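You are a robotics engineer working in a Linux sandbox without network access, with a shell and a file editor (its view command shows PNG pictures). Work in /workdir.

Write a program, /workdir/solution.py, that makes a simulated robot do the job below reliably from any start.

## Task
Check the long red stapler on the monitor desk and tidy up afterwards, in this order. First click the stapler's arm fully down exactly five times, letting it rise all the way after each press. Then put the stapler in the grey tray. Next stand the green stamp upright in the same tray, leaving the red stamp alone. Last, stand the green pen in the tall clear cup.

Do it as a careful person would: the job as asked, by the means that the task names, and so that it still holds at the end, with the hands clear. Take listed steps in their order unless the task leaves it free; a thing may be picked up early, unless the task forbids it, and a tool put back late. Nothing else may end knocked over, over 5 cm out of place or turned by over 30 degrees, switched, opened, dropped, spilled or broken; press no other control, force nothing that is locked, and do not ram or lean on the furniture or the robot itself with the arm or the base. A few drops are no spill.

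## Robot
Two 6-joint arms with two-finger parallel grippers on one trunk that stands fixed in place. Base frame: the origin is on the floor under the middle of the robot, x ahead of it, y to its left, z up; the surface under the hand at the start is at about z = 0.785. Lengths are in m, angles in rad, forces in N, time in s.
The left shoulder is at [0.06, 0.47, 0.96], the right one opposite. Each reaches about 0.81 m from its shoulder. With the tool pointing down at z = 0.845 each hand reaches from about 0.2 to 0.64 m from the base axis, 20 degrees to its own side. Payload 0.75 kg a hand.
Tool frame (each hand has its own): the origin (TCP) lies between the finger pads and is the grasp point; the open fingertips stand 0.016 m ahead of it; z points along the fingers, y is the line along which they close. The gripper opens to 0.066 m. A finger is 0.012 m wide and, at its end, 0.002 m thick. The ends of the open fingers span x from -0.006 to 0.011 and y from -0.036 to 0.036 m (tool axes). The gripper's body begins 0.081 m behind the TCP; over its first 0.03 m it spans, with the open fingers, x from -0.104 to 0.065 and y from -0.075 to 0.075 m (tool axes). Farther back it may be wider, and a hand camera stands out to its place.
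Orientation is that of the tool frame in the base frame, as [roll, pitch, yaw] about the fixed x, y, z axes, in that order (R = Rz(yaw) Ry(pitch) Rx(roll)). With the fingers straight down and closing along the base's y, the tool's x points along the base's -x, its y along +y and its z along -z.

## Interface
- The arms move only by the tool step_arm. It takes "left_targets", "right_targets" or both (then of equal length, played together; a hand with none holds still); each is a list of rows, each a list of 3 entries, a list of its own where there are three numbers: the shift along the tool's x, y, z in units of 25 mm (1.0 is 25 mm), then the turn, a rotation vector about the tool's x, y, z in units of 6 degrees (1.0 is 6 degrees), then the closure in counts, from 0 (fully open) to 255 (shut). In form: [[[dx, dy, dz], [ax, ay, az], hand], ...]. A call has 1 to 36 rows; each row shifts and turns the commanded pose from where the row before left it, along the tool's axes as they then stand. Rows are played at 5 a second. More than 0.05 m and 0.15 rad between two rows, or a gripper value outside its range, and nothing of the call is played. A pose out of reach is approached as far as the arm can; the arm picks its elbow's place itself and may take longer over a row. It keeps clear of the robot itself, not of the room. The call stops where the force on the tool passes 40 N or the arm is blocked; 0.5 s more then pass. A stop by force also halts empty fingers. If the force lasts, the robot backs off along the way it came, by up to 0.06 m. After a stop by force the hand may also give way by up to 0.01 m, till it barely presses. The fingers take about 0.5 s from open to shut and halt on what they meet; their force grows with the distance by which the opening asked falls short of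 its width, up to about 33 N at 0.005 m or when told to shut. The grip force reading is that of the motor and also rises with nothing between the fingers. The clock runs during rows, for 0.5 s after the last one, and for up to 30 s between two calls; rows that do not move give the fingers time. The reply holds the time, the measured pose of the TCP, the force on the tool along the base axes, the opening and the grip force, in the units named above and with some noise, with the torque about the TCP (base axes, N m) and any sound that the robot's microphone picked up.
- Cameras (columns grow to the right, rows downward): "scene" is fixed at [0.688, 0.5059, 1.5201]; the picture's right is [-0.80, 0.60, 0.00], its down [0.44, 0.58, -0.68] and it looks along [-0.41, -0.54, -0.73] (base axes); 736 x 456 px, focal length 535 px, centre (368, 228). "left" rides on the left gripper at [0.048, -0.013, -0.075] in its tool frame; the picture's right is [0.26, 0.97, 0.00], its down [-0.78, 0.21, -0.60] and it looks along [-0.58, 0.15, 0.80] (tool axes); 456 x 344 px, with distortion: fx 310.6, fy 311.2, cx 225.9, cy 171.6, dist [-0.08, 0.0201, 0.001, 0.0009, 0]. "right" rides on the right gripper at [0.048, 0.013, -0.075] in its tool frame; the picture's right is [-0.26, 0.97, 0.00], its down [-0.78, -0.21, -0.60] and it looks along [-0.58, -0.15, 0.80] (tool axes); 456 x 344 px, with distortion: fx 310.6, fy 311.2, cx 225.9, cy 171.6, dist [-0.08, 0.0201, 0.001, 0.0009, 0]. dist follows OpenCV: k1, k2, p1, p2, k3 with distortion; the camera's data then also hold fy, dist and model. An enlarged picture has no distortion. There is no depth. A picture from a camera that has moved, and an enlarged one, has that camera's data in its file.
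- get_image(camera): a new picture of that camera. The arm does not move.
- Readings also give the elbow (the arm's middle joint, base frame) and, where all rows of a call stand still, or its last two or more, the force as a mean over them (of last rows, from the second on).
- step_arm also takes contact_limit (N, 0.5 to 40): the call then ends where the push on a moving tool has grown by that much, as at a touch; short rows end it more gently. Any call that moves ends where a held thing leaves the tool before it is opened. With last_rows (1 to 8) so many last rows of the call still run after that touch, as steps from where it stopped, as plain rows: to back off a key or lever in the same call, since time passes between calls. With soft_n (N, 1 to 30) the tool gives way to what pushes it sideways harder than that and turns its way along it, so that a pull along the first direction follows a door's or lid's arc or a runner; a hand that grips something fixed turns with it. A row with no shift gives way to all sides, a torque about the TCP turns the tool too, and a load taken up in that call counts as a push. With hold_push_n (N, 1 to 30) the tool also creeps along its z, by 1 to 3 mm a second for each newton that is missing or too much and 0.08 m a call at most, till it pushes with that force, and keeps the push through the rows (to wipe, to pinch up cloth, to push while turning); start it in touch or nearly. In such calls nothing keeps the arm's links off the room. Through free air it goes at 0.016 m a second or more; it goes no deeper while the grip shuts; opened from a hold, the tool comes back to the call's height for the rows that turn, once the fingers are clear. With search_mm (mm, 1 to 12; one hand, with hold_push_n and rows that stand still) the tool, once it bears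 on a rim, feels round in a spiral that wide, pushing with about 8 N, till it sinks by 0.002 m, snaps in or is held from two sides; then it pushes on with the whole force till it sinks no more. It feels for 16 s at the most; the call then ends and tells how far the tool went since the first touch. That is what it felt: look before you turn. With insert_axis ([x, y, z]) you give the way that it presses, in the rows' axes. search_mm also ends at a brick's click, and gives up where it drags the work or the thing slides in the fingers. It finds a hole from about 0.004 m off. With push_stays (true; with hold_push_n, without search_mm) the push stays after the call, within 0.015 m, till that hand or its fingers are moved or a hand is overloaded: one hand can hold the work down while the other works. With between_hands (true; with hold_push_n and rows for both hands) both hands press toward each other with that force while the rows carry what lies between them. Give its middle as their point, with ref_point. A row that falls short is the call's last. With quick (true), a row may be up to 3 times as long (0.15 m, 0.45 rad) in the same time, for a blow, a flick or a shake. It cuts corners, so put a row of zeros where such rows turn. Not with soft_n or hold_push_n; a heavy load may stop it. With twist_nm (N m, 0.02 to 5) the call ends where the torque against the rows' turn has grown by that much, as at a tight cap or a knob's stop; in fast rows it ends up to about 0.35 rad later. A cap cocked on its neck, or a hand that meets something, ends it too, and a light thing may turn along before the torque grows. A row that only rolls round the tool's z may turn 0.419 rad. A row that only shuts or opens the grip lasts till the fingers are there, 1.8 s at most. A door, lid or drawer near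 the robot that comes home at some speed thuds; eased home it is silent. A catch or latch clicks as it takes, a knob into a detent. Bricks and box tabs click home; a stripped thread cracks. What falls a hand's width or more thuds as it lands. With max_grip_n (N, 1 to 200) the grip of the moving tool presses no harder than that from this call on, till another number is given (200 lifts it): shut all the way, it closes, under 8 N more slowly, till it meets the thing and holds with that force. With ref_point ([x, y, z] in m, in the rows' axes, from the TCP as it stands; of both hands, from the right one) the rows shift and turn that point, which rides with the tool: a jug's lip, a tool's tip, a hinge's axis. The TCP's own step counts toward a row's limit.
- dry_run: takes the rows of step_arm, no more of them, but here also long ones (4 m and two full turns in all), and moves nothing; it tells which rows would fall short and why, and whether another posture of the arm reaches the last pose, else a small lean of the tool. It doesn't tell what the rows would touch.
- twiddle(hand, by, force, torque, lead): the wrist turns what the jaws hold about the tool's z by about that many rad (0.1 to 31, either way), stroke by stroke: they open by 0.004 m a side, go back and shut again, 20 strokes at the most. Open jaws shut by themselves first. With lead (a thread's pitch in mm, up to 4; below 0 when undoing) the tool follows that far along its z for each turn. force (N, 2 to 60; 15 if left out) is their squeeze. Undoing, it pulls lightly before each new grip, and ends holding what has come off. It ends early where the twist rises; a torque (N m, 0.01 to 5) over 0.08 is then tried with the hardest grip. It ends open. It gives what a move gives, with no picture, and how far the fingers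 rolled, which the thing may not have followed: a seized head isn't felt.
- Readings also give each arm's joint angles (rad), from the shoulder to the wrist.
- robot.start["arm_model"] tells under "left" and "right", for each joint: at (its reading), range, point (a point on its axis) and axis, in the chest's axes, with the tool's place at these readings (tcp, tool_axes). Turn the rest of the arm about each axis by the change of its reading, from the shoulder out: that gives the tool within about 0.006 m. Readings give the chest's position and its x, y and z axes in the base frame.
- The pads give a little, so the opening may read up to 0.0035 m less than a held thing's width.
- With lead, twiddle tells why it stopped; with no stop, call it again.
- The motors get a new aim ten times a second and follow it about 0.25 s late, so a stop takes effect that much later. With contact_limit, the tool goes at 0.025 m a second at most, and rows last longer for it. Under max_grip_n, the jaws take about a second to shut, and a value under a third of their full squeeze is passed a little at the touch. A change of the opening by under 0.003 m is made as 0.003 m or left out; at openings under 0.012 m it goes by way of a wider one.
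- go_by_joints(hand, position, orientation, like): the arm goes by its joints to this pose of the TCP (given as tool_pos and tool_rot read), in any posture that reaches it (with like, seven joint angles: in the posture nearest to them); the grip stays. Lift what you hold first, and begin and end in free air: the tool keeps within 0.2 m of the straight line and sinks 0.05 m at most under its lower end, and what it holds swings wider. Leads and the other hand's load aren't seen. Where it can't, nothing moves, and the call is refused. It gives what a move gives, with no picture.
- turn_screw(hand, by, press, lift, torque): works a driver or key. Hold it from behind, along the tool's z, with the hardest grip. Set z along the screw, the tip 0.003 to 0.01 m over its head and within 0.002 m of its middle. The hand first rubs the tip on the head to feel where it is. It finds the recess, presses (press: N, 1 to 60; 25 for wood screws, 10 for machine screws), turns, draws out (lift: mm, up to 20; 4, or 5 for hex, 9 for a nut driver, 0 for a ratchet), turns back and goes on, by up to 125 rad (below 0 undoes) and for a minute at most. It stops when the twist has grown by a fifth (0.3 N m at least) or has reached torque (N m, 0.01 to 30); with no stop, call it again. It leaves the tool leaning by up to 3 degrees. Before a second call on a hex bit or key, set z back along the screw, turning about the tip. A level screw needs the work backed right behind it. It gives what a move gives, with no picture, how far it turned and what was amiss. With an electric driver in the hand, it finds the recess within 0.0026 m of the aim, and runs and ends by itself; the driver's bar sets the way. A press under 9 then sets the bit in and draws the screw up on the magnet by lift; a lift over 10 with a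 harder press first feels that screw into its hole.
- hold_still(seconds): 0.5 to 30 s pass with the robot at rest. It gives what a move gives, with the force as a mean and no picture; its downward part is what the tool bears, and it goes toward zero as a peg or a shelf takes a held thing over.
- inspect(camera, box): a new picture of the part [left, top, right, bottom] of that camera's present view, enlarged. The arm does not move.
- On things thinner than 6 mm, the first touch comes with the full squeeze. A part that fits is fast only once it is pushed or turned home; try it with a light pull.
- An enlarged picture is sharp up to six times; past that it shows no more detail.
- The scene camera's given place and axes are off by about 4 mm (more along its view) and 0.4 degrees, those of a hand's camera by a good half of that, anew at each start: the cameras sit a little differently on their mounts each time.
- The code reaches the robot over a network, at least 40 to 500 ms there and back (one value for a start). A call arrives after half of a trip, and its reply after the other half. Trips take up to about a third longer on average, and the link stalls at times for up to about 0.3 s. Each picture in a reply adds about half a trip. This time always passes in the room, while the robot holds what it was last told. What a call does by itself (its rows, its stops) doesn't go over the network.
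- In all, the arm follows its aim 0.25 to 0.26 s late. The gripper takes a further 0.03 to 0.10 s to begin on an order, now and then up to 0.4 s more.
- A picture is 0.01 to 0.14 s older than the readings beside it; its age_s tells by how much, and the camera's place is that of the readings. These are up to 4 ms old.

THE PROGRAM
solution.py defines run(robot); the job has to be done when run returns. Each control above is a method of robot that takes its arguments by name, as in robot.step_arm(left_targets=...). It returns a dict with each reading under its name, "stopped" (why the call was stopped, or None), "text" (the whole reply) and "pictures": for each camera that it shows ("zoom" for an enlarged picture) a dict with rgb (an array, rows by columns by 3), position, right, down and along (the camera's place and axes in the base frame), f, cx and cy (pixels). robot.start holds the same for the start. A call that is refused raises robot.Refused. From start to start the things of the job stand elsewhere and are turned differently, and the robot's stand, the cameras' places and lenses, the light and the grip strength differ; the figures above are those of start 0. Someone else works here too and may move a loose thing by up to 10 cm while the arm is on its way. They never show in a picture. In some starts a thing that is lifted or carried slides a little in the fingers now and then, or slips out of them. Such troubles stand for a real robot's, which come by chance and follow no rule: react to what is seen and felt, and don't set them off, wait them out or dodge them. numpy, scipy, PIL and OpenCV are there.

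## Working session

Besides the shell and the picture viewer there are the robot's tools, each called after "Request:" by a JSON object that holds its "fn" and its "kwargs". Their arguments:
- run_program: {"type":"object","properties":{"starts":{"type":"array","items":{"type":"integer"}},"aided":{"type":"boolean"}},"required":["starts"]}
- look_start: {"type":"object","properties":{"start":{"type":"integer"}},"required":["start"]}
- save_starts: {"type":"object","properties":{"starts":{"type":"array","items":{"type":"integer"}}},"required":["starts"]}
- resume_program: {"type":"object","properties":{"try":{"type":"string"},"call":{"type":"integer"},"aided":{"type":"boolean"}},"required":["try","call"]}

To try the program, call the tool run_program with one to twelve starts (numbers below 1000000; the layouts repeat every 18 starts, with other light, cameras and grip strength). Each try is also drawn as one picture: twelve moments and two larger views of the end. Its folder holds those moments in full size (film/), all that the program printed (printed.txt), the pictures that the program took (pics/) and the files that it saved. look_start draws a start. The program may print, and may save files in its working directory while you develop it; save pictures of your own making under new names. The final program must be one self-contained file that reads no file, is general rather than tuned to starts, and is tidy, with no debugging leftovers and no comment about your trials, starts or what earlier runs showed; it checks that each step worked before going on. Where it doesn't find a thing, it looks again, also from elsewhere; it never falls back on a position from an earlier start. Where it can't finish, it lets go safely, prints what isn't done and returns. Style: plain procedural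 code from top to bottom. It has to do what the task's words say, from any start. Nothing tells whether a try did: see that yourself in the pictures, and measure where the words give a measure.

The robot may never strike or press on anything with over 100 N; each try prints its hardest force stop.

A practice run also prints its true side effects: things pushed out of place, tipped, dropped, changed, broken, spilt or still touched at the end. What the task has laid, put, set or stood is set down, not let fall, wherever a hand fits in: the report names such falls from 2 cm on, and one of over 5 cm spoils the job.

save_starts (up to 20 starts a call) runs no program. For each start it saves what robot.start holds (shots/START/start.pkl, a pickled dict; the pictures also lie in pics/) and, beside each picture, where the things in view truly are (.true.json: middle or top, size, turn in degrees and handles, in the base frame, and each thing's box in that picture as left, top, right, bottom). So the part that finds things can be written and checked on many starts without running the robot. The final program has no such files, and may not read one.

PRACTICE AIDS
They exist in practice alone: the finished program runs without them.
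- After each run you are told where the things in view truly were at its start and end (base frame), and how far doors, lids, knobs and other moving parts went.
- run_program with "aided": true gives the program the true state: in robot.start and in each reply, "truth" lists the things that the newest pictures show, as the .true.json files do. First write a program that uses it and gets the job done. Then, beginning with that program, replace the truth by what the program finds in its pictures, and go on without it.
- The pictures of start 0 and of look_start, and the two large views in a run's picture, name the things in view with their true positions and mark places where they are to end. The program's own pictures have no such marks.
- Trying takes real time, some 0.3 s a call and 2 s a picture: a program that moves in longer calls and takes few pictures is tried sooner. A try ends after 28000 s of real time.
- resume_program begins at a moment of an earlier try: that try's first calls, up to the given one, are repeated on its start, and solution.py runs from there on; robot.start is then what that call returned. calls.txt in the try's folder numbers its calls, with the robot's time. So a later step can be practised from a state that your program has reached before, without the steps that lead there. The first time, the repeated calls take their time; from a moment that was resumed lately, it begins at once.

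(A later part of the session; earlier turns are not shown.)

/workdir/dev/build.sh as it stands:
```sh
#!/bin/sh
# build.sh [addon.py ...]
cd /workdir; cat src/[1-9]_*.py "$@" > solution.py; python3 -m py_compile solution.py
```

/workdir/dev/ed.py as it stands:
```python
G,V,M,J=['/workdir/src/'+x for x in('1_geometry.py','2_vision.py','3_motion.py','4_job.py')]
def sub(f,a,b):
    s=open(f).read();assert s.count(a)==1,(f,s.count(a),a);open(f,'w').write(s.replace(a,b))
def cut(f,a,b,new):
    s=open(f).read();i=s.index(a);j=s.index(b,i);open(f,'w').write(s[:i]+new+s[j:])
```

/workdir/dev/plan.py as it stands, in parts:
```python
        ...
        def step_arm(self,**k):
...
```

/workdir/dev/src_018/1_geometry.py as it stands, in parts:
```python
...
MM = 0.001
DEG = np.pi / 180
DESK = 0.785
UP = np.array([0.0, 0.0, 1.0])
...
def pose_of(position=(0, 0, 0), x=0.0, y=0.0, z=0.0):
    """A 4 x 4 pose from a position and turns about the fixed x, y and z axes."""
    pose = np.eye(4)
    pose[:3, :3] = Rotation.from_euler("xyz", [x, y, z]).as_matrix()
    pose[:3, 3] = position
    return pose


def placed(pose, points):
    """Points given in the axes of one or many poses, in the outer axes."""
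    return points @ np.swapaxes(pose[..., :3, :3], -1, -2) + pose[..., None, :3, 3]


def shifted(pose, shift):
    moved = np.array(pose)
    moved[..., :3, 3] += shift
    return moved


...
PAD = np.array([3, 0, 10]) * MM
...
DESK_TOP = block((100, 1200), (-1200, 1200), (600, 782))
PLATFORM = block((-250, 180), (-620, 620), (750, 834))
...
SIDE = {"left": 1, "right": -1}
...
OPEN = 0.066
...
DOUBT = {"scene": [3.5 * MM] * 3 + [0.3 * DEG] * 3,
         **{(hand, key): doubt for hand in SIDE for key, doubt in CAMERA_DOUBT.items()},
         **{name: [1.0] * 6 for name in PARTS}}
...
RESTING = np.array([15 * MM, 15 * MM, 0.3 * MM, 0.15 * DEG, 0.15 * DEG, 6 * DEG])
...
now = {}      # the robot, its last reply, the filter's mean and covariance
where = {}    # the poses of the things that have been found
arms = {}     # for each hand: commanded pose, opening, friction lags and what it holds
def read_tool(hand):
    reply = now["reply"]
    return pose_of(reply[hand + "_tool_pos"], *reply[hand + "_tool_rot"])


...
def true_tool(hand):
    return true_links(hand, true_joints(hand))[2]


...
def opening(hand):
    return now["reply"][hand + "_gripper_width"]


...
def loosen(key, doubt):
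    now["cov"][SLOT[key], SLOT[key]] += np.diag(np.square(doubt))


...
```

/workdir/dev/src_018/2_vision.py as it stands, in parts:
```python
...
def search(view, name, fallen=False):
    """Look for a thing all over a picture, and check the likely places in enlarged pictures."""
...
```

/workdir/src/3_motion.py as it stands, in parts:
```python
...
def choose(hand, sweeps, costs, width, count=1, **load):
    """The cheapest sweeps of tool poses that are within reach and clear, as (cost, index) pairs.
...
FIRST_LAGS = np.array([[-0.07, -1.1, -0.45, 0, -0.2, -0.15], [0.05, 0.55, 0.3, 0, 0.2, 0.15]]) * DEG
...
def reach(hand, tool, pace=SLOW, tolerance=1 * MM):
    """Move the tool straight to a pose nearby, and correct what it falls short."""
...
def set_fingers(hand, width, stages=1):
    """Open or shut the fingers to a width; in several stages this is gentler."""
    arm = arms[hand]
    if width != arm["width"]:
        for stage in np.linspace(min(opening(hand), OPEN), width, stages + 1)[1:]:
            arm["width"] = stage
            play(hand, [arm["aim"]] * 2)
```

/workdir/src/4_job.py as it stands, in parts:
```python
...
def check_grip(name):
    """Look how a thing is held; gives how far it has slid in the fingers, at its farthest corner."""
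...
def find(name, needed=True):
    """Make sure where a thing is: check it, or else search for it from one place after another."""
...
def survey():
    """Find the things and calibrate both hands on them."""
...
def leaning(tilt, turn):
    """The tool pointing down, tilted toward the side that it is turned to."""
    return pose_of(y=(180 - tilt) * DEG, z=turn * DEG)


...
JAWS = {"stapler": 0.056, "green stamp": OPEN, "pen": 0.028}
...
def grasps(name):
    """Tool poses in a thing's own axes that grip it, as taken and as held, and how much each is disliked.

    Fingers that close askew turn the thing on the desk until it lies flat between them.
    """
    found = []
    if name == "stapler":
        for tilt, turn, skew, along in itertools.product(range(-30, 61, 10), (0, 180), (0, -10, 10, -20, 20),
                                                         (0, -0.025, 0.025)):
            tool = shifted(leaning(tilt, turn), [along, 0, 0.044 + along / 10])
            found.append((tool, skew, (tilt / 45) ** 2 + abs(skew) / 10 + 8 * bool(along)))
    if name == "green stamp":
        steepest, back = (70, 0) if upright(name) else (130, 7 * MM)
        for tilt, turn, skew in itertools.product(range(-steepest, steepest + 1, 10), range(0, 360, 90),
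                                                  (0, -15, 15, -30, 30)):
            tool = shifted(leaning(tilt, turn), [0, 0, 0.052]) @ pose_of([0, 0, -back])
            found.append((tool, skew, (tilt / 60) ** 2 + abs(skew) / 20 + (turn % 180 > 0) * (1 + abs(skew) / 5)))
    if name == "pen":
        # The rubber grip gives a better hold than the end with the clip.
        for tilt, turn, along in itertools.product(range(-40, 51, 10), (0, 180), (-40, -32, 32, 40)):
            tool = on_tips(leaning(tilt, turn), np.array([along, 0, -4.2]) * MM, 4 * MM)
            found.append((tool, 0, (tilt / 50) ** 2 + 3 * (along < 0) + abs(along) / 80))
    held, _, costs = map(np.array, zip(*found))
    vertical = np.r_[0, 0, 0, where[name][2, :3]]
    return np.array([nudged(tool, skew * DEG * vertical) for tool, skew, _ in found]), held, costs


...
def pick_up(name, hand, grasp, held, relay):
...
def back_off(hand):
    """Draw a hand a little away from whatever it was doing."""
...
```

View /workdir/dev/s.png

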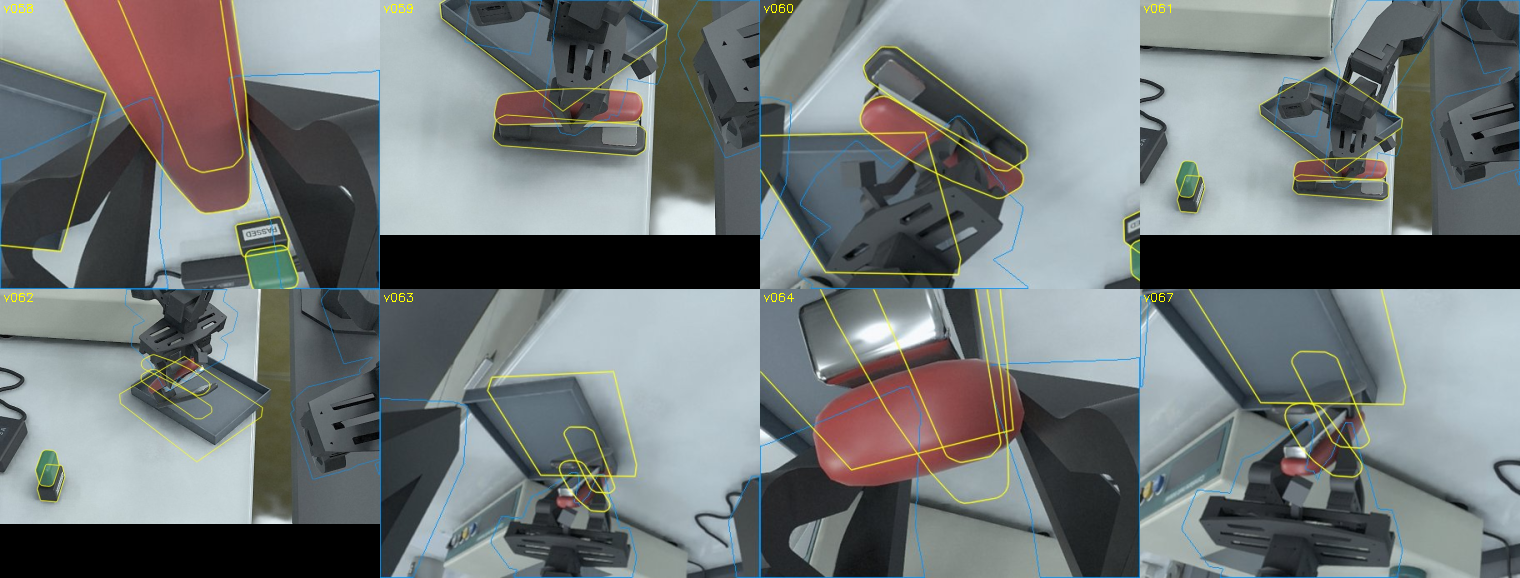

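```bash
cd /workdir && cat > dev/t62.py <<'E'
import re,glob,numpy as np
cnt=0
for d in sorted(glob.glob('runs/0[0-9][0-9]_start*')):
    try:ls=open(d+'/log.txt').read().split('\n')
    except: continue
    plan='';t0=0;prev=None
    for l in ls:
        if 'PLAN stapler' in l:plan=l.split('stapler ')[1];cnt+=1
        if ' fingers ' in l and ' 0 ->' in l:t0=float(l.split()[0]);w=l.split('->')[1]
        if 'TCP in thing' in l and 'look stapler' in l:
            v=[np.array(x.split(),float) for x in re.findall(r'\[([^\]]*)\]',l)]
            if np.linalg.norm(v[1])>3.5 or np.linalg.norm(v[0])>5:
                turn=int(re.search(r'turn (-?\d+)',plan).group(1));s=1 if abs(turn)>90 else -1
                print(d[5:],plan.split('[')[0],'t%.0f'%(float(l.split()[0])-t0),'w',w,'shift',v[0],'turn',v[1],'noseup %.0f'%(s*v[1][1]),'tcp',v[2])
print(cnt,'carries')
E
python3 dev/t62.py | cut -c1-190
```

```text
008_start10 right tilt 0 turn -0  t29 w 32.0 32.9 shift [ 1.3 -0.2 -6.8] turn [ 0.2 -0.5 -0.1] noseup 0 tcp [ 1.   0.5 34.6]
008_start16 right tilt -30 turn -10  t9 w 35.1 32.7 shift [0.1 0.2 0.9] turn [ 1.5  0.8 -4.7] noseup -1 tcp [-1.3 -0.2 43.4]
008_start2 right tilt -30 turn 180  t16 w 35.5 24.0 shift [3.9 1.1 4.4] turn [-0.8  7.  -0.5] noseup 7 tcp [ 1.5  0.6 46. ]
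011_start16 right tilt -30 turn -10  t4 w 35.5 33.4 shift [ 0.  -0.4 -0.5] turn [ 2.2  0.2 -5.1] noseup -0 tcp [-0.4 -0.3 43.7]
011_start25 right tilt -30 turn -0  t22 w 34.7 28.5 shift [-6.   2.2  8.4] turn [-0.8  0.4 -0.8] noseup -0 tcp [-1.4  0.2 54.1]
011_start26 right tilt -10 turn 180  t32 w 32.7 23.0 shift [12.   0.5  4.4] turn [-0.7 17.9  0.1] noseup 18 tcp [ 1.2  0.1 46.1]
011_start29 right tilt 10 turn 180  t13 w 32.9 23.7 shift [11.3  1.5 -2.6] turn [-2.  17.4  1.3] noseup 17 tcp [ 1.4 -0.2 44.4]
013_start38 right tilt -30 turn 180  t16 w 33.0 26.1 shift [17.2 -0.7 10.9] turn [ 0.7 31.3  0.7] noseup 31 tcp [ 4.3 -1.1 47.5]
014_start43 right tilt 30 turn 180  t45 w 32.7 32.8 shift [ 7.5 -0.6  0.7] turn [0.1 5.5 0.5] noseup 6 tcp [-0.6 -2.1 46.5]
014_start53 right tilt 10 turn 180  t16 w 32.5 31.4 shift [ 2.1  0.5 -3.6] turn [-0.6  4.1 -1. ] noseup 4 tcp [ 1.1 -0.  39.5]
014_start53 right tilt 10 turn 180  t23 w 32.5 31.4 shift [ 2.   0.2 -2.3] turn [-0.6  4.1  0.1] noseup 4 tcp [ 1.3 -0.2 37.7]
015_start55 left tilt 10 turn 180  t21 w 31.8 30.6 shift [ 3.3  1.1 -5.2] turn [-1.4  9.   1.4] noseup 9 tcp [ 1.9  0.4 34.8]
015_start61 right tilt -30 turn -0  t21 w 34.8 32.7 shift [-3.7  1.4  6.5] turn [-0.8 -0.4 -0.8] noseup 0 tcp [-0.2  0.2 51.8]
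016_start74 right tilt -30 turn 180  t26 w 33.0 21.4 shift [-6.6 -0.9  1.9] turn [ 0.6  1.3 -0.5] noseup 1 tcp [ 6.6 -0.8 46.5]
016_start75 right tilt 0 turn 180  t14 w 32.5 23.1 shift [ 3.9  1.5 -3.6] turn [-2.1  4.8  0.7] noseup 5 tcp [-0.8 -0.3 39.9]
017_start79 right tilt 30 turn 180  t4 w 33.7 33.2 shift [ 5.5  0.7 -8.2] turn [-0.5 14.8  0.6] noseup 15 tcp [ 1.1  0.1 39.8]
017_start80 right tilt -20 turn 170  t5 w 34.0 21.1 shift [ 2.2  0.4 -0.2] turn [-0.8  3.9 -1.5] noseup 4 tcp [ 0.8  0.7 40.6]
017_start80 right tilt -20 turn 170  t43 w 34.0 21.1 shift [ 4.8 -1.  -1.2] turn [0.3 7.  1.6] noseup 7 tcp [ 0.4 -0.3 39. ]
020_start109 right tilt 10 turn 180  t17 w 33.1 33.0 shift [23.2 -0.2 -6.5] turn [ 0.2 42.4 -0.1] noseup 42 tcp [10.9 -0.3 47.1]
153 carries
```

```bash
cd /workdir && cat > dev/x_com.py <<'E'

def run(robot):
    doubt = np.concatenate(list(DOUBT.values()))
    where.clear()
    now.update(robot=robot, reply=robot.start, mean=np.zeros(len(doubt)), cov=np.diag(doubt ** 2),
               clicks=0, furniture=[DESK_TOP, PLATFORM], dice=np.random.default_rng(0), whim=0)
    for hand in SIDE:
        arms[hand] = {"aim": read_tool(hand), "width": OPEN, "lags": FIRST_LAGS.copy(), "holds": None, "grip": None}
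    survey()
    hand='right';name='stapler'
    def force(n):
        now['reply']=robot.step_arm(right_targets=[[[0,0,0],[0,0,0],255]]*10,max_grip_n=n)
    for pad in (3,-3,-9,-15,-21):
        try:
            find(name)
            tools=np.array([shifted(t,[pad*MM-(t[:3,:3]@PAD)[0],0,0.044]) for t in (leaning(0,0),leaning(0,180))])
            i=choose(hand,(where[name]@tools)[:,None],np.zeros(2),JAWS[name])[0][1]
            pick_up(name,hand,tools[i],tools[i],True)
            reach(hand,shifted(true_tool(hand),0.02*UP),tolerance=.005)
            out=[]
            for n in (200,14,9,6,4):
                force(n);check_grip(name)
                out.append('F%.0f: %.1f deg pad %s'%(now['reply']['right_grasp_force'],np.arcsin(where[name][2,0])/DEG,np.round(placed(np.linalg.inv(arms[hand]['grip']),PAD[None])[0,::2]*1e3,1)))
                if abs(where[name][2,0])>.25:break
            print('pad',pad,'turn',i*180,'w %.1f'%(opening(hand)*1e3),' | '.join(out))
            force(200)
            X=where[name];flat=pose_of([*X[:2,3],DESK],z=np.arctan2(X[1,0],X[0,0]))@np.linalg.inv(arms[hand]['grip'])
            reach(hand,shifted(flat,.03*UP));reach(hand,flat);arms[hand]['holds']=None;set_fingers(hand,JAWS[name],3);loosen(name,RESTING/4)
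            back_off(hand)
        except RuntimeError as e:
            print('pad',pad,e);now['reply']=robot.step_arm(right_targets=[[[0,0,0],[0,0,0],0]]*3,max_grip_n=200);arms[hand].update(holds=None,width=OPEN);back_off(hand)
E
dev/build.sh dev/x_com.py
```

```text
(no output)
```

Request:
{"fn": "run_program", "kwargs": {"starts": [5,3], "aided": true}}

```text
start 5: the program ran to its end; ended at 406 s after 304 calls; force stops 0; side effects: none; picture: runs/021_start5/film.png
truly, at the start (base frame, m): stapler arm middle [0.322, 0.008, 0.826], turned to -0.0 degrees (shut 0.0, open 9.0); stapler middle [0.321, 0.009, 0.801], turned -21.0 degrees; scrap tray top [0.32, -0.19, 0.788], turned 58.0 degrees; passed stamp middle [0.51, -0.02, 0.82], turned -90.0 degrees; pen middle [0.277, 0.222, 0.79], turned 3.0 degrees; tall sample cup middle [0.367, 0.106, 0.828], turned 85.0 degrees; scrap tray middle [0.32, -0.19, 0.796], turned 58.0 degrees; computer power button middle [0.577, 0.185, 0.914], slid to -0.0 (shut 0.0, open 0.004); reject stamp middle [0.48, 0.25, 0.82], turned -90.0 degrees; tied cable bundle middle [0.626, 0.066, 0.799], turned -78.0 degrees; power adapter middle [0.615, -0.095, 0.801], turned -98.0 degrees
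truly, at the end (base frame, m): stapler arm middle [0.329, 0.009, 0.826], turned to -0.0 degrees (shut 0.0, open 9.0); stapler middle [0.328, 0.01, 0.801], turned -21.0 degrees; scrap tray top [0.32, -0.19, 0.788], turned 58.0 degrees; passed stamp middle [0.51, -0.02, 0.82], turned -90.0 degrees; pen middle [0.277, 0.222, 0.79], turned 3.0 degrees; tall sample cup middle [0.367, 0.106, 0.828], turned 85.0 degrees; scrap tray middle [0.32, -0.19, 0.796], turned 58.0 degrees; reject stamp middle [0.48, 0.25, 0.82], turned -90.0 degrees; computer power button middle [0.577, 0.185, 0.914], slid to -0.0 (shut 0.0, open 0.004)
truly, parts that move: stapler arm turns from 0 (shut) to 9 (open) degrees: -0 at the start, -0 to 0.2 on the way, -0 at the end; computer power button slides from 0 (shut) to 4 (open) mm: -0 at the start, -0 to -0 on the way, -0 at the end
pad 3 turn 180 w 33.2 F32: 0.5 deg pad [ 2.9 33.7] | F14: 0.5 deg pad [ 3.1 33.7] | F10: 0.5 deg pad [ 2.9 33.8] | F7: 0.5 deg pad [ 2.9 33.7] | F3: 0.5 deg pad [ 2.7 34. ]
pad -3 turn 0 w 33.1 F32: 0.1 deg pad [-1.9 33.3] | F14: 0.2 deg pad [-2.  32.9] | F10: 0.1 deg pad [-1.8 32.9] | F6: 0.1 deg pad [-1.9 33.3] | F4: 0.2 deg pad [-1.9 33.1]
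pad -9 turn 180 w 32.8 F32: 0.1 deg pad [-8.8 30.8] | F14: 0.0 deg pad [-8.5 30.7] | F9: -0.0 deg pad [-8.6 30.5] | F7: 0.0 deg pad [-8.7 30.6] | F4: -2.4 deg pad [-8.1 31.2]
pad -15 turn 0 w 32.4 F32: -0.2 deg pad [-14.7  28.8] | F13: -0.3 deg pad [-14.8  28.9] | F9: -0.3 deg pad [-14.5  28.9] | F7: -0.3 deg pad [-14.7  28.7] | F3: -3.6 deg pad [-14.1  29.3]
pad -21 turn 180 w 33.3 F32: 0.2 deg pad [-21.   32.5] | F13: 0.2 deg pad [-21.   32.4] | F9: -0.1 deg pad [-21.1  32.1] | F6: -0.0 deg pad [-21.1  32.3] | F4: -5.4 deg pad [-20.4  32.7]

start 3: the program ran to its end; ended at 433 s after 283 calls; force stops 0; side effects: none; picture: runs/021_start3/film.png
truly, at the start (base frame, m): stapler arm middle [0.275, -0.014, 0.826], turned to -0.0 degrees (shut 0.0, open 9.0); stapler middle [0.274, -0.014, 0.801], turned 16.0 degrees; scrap tray top [0.409, -0.203, 0.788], turned 164.0 degrees; passed stamp middle [0.51, -0.02, 0.82], turned -90.0 degrees; pen middle [0.278, 0.172, 0.79], turned -6.0 degrees; tall sample cup middle [0.395, 0.068, 0.828], turned 114.0 degrees; scrap tray middle [0.409, -0.203, 0.796], turned 164.0 degrees; computer power button middle [0.577, 0.185, 0.914], slid to -0.0 (shut 0.0, open 0.004); power adapter middle [0.615, -0.095, 0.801], turned -98.0 degrees; reject stamp middle [0.48, 0.25, 0.82], turned -90.0 degrees; adapter cord middle [0.667, -0.254, 0.789]; tied cable bundle middle [0.626, 0.066, 0.799], turned -78.0 degrees
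truly, at the end (base frame, m): stapler arm middle [0.288, -0.011, 0.826], turned to -0.0 degrees (shut 0.0, open 9.0); stapler middle [0.287, -0.011, 0.801], turned 16.0 degrees; scrap tray top [0.409, -0.203, 0.788], turned 164.0 degrees; passed stamp middle [0.51, -0.02, 0.82], turned -90.0 degrees; pen middle [0.278, 0.172, 0.79], turned -6.0 degrees; tall sample cup middle [0.395, 0.068, 0.828], turned 114.0 degrees; scrap tray middle [0.409, -0.203, 0.796], turned 164.0 degrees; reject stamp middle [0.48, 0.25, 0.82], turned -90.0 degrees
truly, parts that move: stapler arm turns from 0 (shut) to 9 (open) degrees: -0 at the start, -0 to 1.5 on the way, -0 at the end; computer power button slides from 0 (shut) to 4 (open) mm: -0 at the start, -0 to -0 on the way, -0 at the end
pad 3 turn 180 w 33.0 F24: 0.7 deg pad [ 3.3 33.4] | F16: 0.4 deg pad [ 2.7 33.5] | F10: 0.3 deg pad [ 2.9 33.4] | F7: 0.3 deg pad [ 2.6 33.7] | F5: 0.2 deg pad [ 2.5 33.7]
pad -3 turn 180 w 32.8 F24: 0.4 deg pad [-1.6 31.9] | F15: 0.4 deg pad [-1.9 31.9] | F10: 0.1 deg pad [-2.3 32.1] | F8: 0.0 deg pad [-2.2 31.9] | F5: -0.0 deg pad [-2.4 31.9]
pad -9 turn 180 w 33.2 F24: 0.3 deg pad [-8.8 33.4] | F15: 0.2 deg pad [-8.9 33.7] | F10: 0.2 deg pad [-9.  33.5] | F7: 0.0 deg pad [-8.9 33.6] | F5: -0.1 deg pad [-9.2 33.7]
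pad -15 turn 180 w 33.2 F24: 0.1 deg pad [-14.6  33. ] | F15: -0.0 deg pad [-14.6  33.1] | F10: -0.1 deg pad [-15.2  33. ] | F7: -0.3 deg pad [-14.9  32.9] | F5: -2.7 deg pad [-14.7  33.5]
pad -21 turn 180 w 34.3 F24: -0.1 deg pad [-22.   34.3] | F14: -0.2 deg pad [-21.9  34.4] | F10: -0.4 deg pad [-22.   34.1] | F8: -2.1 deg pad [-22.   34.4] | F3: -14.5 deg pad [-20.7  33.6]
```

```bash
cd /workdir && cat > dev/t63.py <<'E'
import re,glob,numpy as np,collections
T=collections.defaultdict(list)
for d in sorted(glob.glob('runs/0[0-9][0-9]_start*')):
    try:ls=open(d+'/log.txt').read().split('\n')
    except: continue
    cur=None
    for l in ls:
        if 'PLAN' in l:
            cur=None
            if 'stapler' in l and (m:=re.search(r'tilt (-?\d+) turn (-?\d+)',l)):
                t=int(m.group(1));u=abs(int(m.group(2)))>90;cur=[0];T[(u*180,t)].append(cur)
        if cur and 'TCP in thing' in l and 'look stapler' in l:
            v=[np.array(x.split(),float) for x in re.findall(r'\[([^\]]*)\]',l)];cur[0]+=v[1][1]
for k in sorted(T):
    t=np.radians(k[1]);px=(-3*np.cos(t)+10*np.sin(t))*(1 if k[0]==0 else -1)
    print(k,'pad x %.1f'%px,len(T[k]),[round(c[0]) for c in T[k] if abs(c[0])>2.5])
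E
python3 dev/t63.py; python3 - <<'E'
import re,glob,numpy as np
for n in ('green stamp','pen'):
  for d in sorted(glob.glob('/workdir/runs/01[5-9]_start*')+glob.glob('/workdir/runs/02*_start*')):
    try:ls=open(d+'/log.txt').read().split('\n')
    except: continue
    for l in ls:
        if 'PLAN '+n in l:plan=l.split(n)[1].split('[')[0]
        if 'TCP in thing' in l and 'look '+n in l:
            v=[np.array(x.split(),float) for x in re.findall(r'\[([^\]]*)\]',l)]
            if np.linalg.norm(v[1])>7 or np.linalg.norm(v[0])>12:print(n[:3],d[14:].replace('_start',' '),plan,v[0],v[1],v[2])
E
```

```text
(0, -30) pad x -7.6 8 []
(0, -20) pad x -6.2 18 []
(0, -10) pad x -4.7 7 []
(0, 0) pad x -3.0 15 []
(0, 10) pad x -1.2 7 []
(0, 20) pad x 0.6 14 []
(0, 30) pad x 2.4 6 []
(0, 40) pad x 4.1 1 []
(180, -30) pad x 7.6 13 [8, 30, 3]
(180, -20) pad x 6.2 8 [11]
(180, -10) pad x 4.7 3 [18, 3]
(180, 0) pad x 3.0 17 [5]
(180, 10) pad x 1.2 21 [18, 8, 9, 3, 42]
(180, 20) pad x -0.6 6 []
(180, 30) pad x -2.4 5 [5, 16]
(180, 40) pad x -4.1 4 []
gre 015 57  right tilt 30 turn 165  [12.3  0.6 17.2] [-0.   1.4  0.3] [ 1.3 -0.4 73.9]
gre 016 73  left tilt -50 turn 90  [-2.   0.5  4.7] [-0.2 12.6  0.4] [ 2.4 -9.1 51.7]
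gre 016 73  left tilt -50 turn 90  [ 6.7 -0.9  4.6] [0.3 8.3 0.9] [ 2.2 -8.4 52.5]
gre 016 73  right tilt 10 turn -0  [ 5.8 -1.1 21.9] [ 0.9  3.3 -0.4] [-2.7 -0.3 74.6]
gre 016 75  right tilt 10 turn -0  [ 5.8  0.5 30.7] [-0.3  1.3  0.6] [-1.2  0.7 82.9]
gre 017 87  right tilt -30 turn 165  [ 3.1 -1.  22.1] [ 0.3  7.  -0.1] [-4.5 -0.  69.6]
pen 015 64  left tilt 10 turn 180  [ 2.3  0.6 28.2] [ 1.7 18.5 -4.3] [48.8 -1.1 26.1]
pen 015 64  left tilt 10 turn 180  [10.7 -2.1 -7.7] [ 1.3 23.5  7. ] [42.6  0.7  8.7]
pen 016 64  left tilt 10 turn 180  [ 2.3 -4.4  2.9] [1.3 6.5 3.6] [36.  -1.  13.8]
pen 016 68  left tilt -10 turn -0  [-9.1  0.7  5.1] [ -0.2 -13.1   0.8] [31.9 -0.9 10.8]
pen 016 73  left tilt 10 turn 180  [ 6.8  0.4 23.4] [-0.7 31.8  1.1] [41.1  0.5 15.2]
pen 020 109  left tilt 10 turn 180  [-1.8  1.9  4.6] [-0.7  7.1 -2. ] [40.4  0.2 11.2]
```

```bash
cd /workdir && python3 - <<'E'
import sys;sys.path.append('dev')
from ed import *
sub(J,'''    Fingers that close askew turn the thing on the desk until it lies flat between them.
    """
    found = []
''','''    The fingers go over the centre of weight where they can, so that a slide does not become a swing.
    Fingers that close askew turn the thing on the desk until it lies flat between them.
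    """
    found, centred = [], pose_of([-PAD[0], 0, 0])
''')
sub(J,'''tool = shifted(leaning(tilt, turn), [along, 0, 0.044 + along / 10])
''','''tool = shifted(leaning(tilt, turn), [along - 0.003, 0, 0.044 + along / 10]) @ centred
''')
sub(J,'''[0, 0, 0.052]) @ pose_of([0, 0, -back])
''','''[0, 0, 0.052]) @ pose_of([0, 0, -back]) @ centred
''')
E
awk 'length > 120' src/*.py
(python3 dev/t61.py 0 1 2 3 4 5 6 7 8 > dev/p1.txt 2>&1 & python3 dev/t61.py 9 10 11 12 13 14 15 16 17 > dev/p2.txt 2>&1; wait); cat dev/p1.txt dev/p2.txt
dev/build.sh dev/dbg.py dev/log.py
```

```text
0 sta hi51 rim28 | greR hi35 rim27 | gre hi128 rim22 | pen hi150 rim-
1 staR hi35 rim35 | sta hi51 rim28 | greR hi35 rim28 | gre hi115 rim22 | pen hi150 rim-
2 sta hi51 rim28 | gre hi104 rim22 | pen hi150 rim-
3 sta hi51 rim28 | gre hi128 rim22 | pen hi150 rim-
4 sta hi51 rim28 | gre hi128 rim22 | pen hi150 rim-
5 sta hi51 rim28 | gre hi128 rim31 | pen hi125 rim-
6 sta hi51 rim28 | gre hi63 rim31 | pen hi150 rim-
7 sta hi115 rim33 | greR hi35 rim59 | m8 | gre hi128 rim22 | pen hi150 rim-
8 sta hi75 rim31 | gre hi178 rim22 | pen hi125 rim-
9 sta hi51 rim28 | greR hi115 rim- | gre hi128 rim22 | pen hi190 rim-
10 sta hi51 rim28 | gre hi128 rim22 | pen hi125 rim-
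11 sta hi51 rim28 | gre hi128 rim22 | pen hi150 rim-
12 staR hi125 rim41 | sta hi51 rim28 | m8 | gre hi127 rim22 | pen hi125 rim-
13 staR hi60 rim- | sta hi51 rim28 | gre hi128 rim31 | pen hi125 rim-
14 sta hi51 rim29 | greR hi125 rim- | gre hi128 rim22 | pen hi150 rim-
15 sta hi115 rim35 | gre hi128 rim22 | pen hi125 rim-
16 staR hi50 rim27 | sta hi51 rim28 | greR hi125 rim- | gre hi63 rim22 | pen hi150 rim-
17 m8 | m2 | staR hi92 rim13 | m8 | sta hi51 rim28 | gre hi88 rim34 | pen hi125 rim-
```

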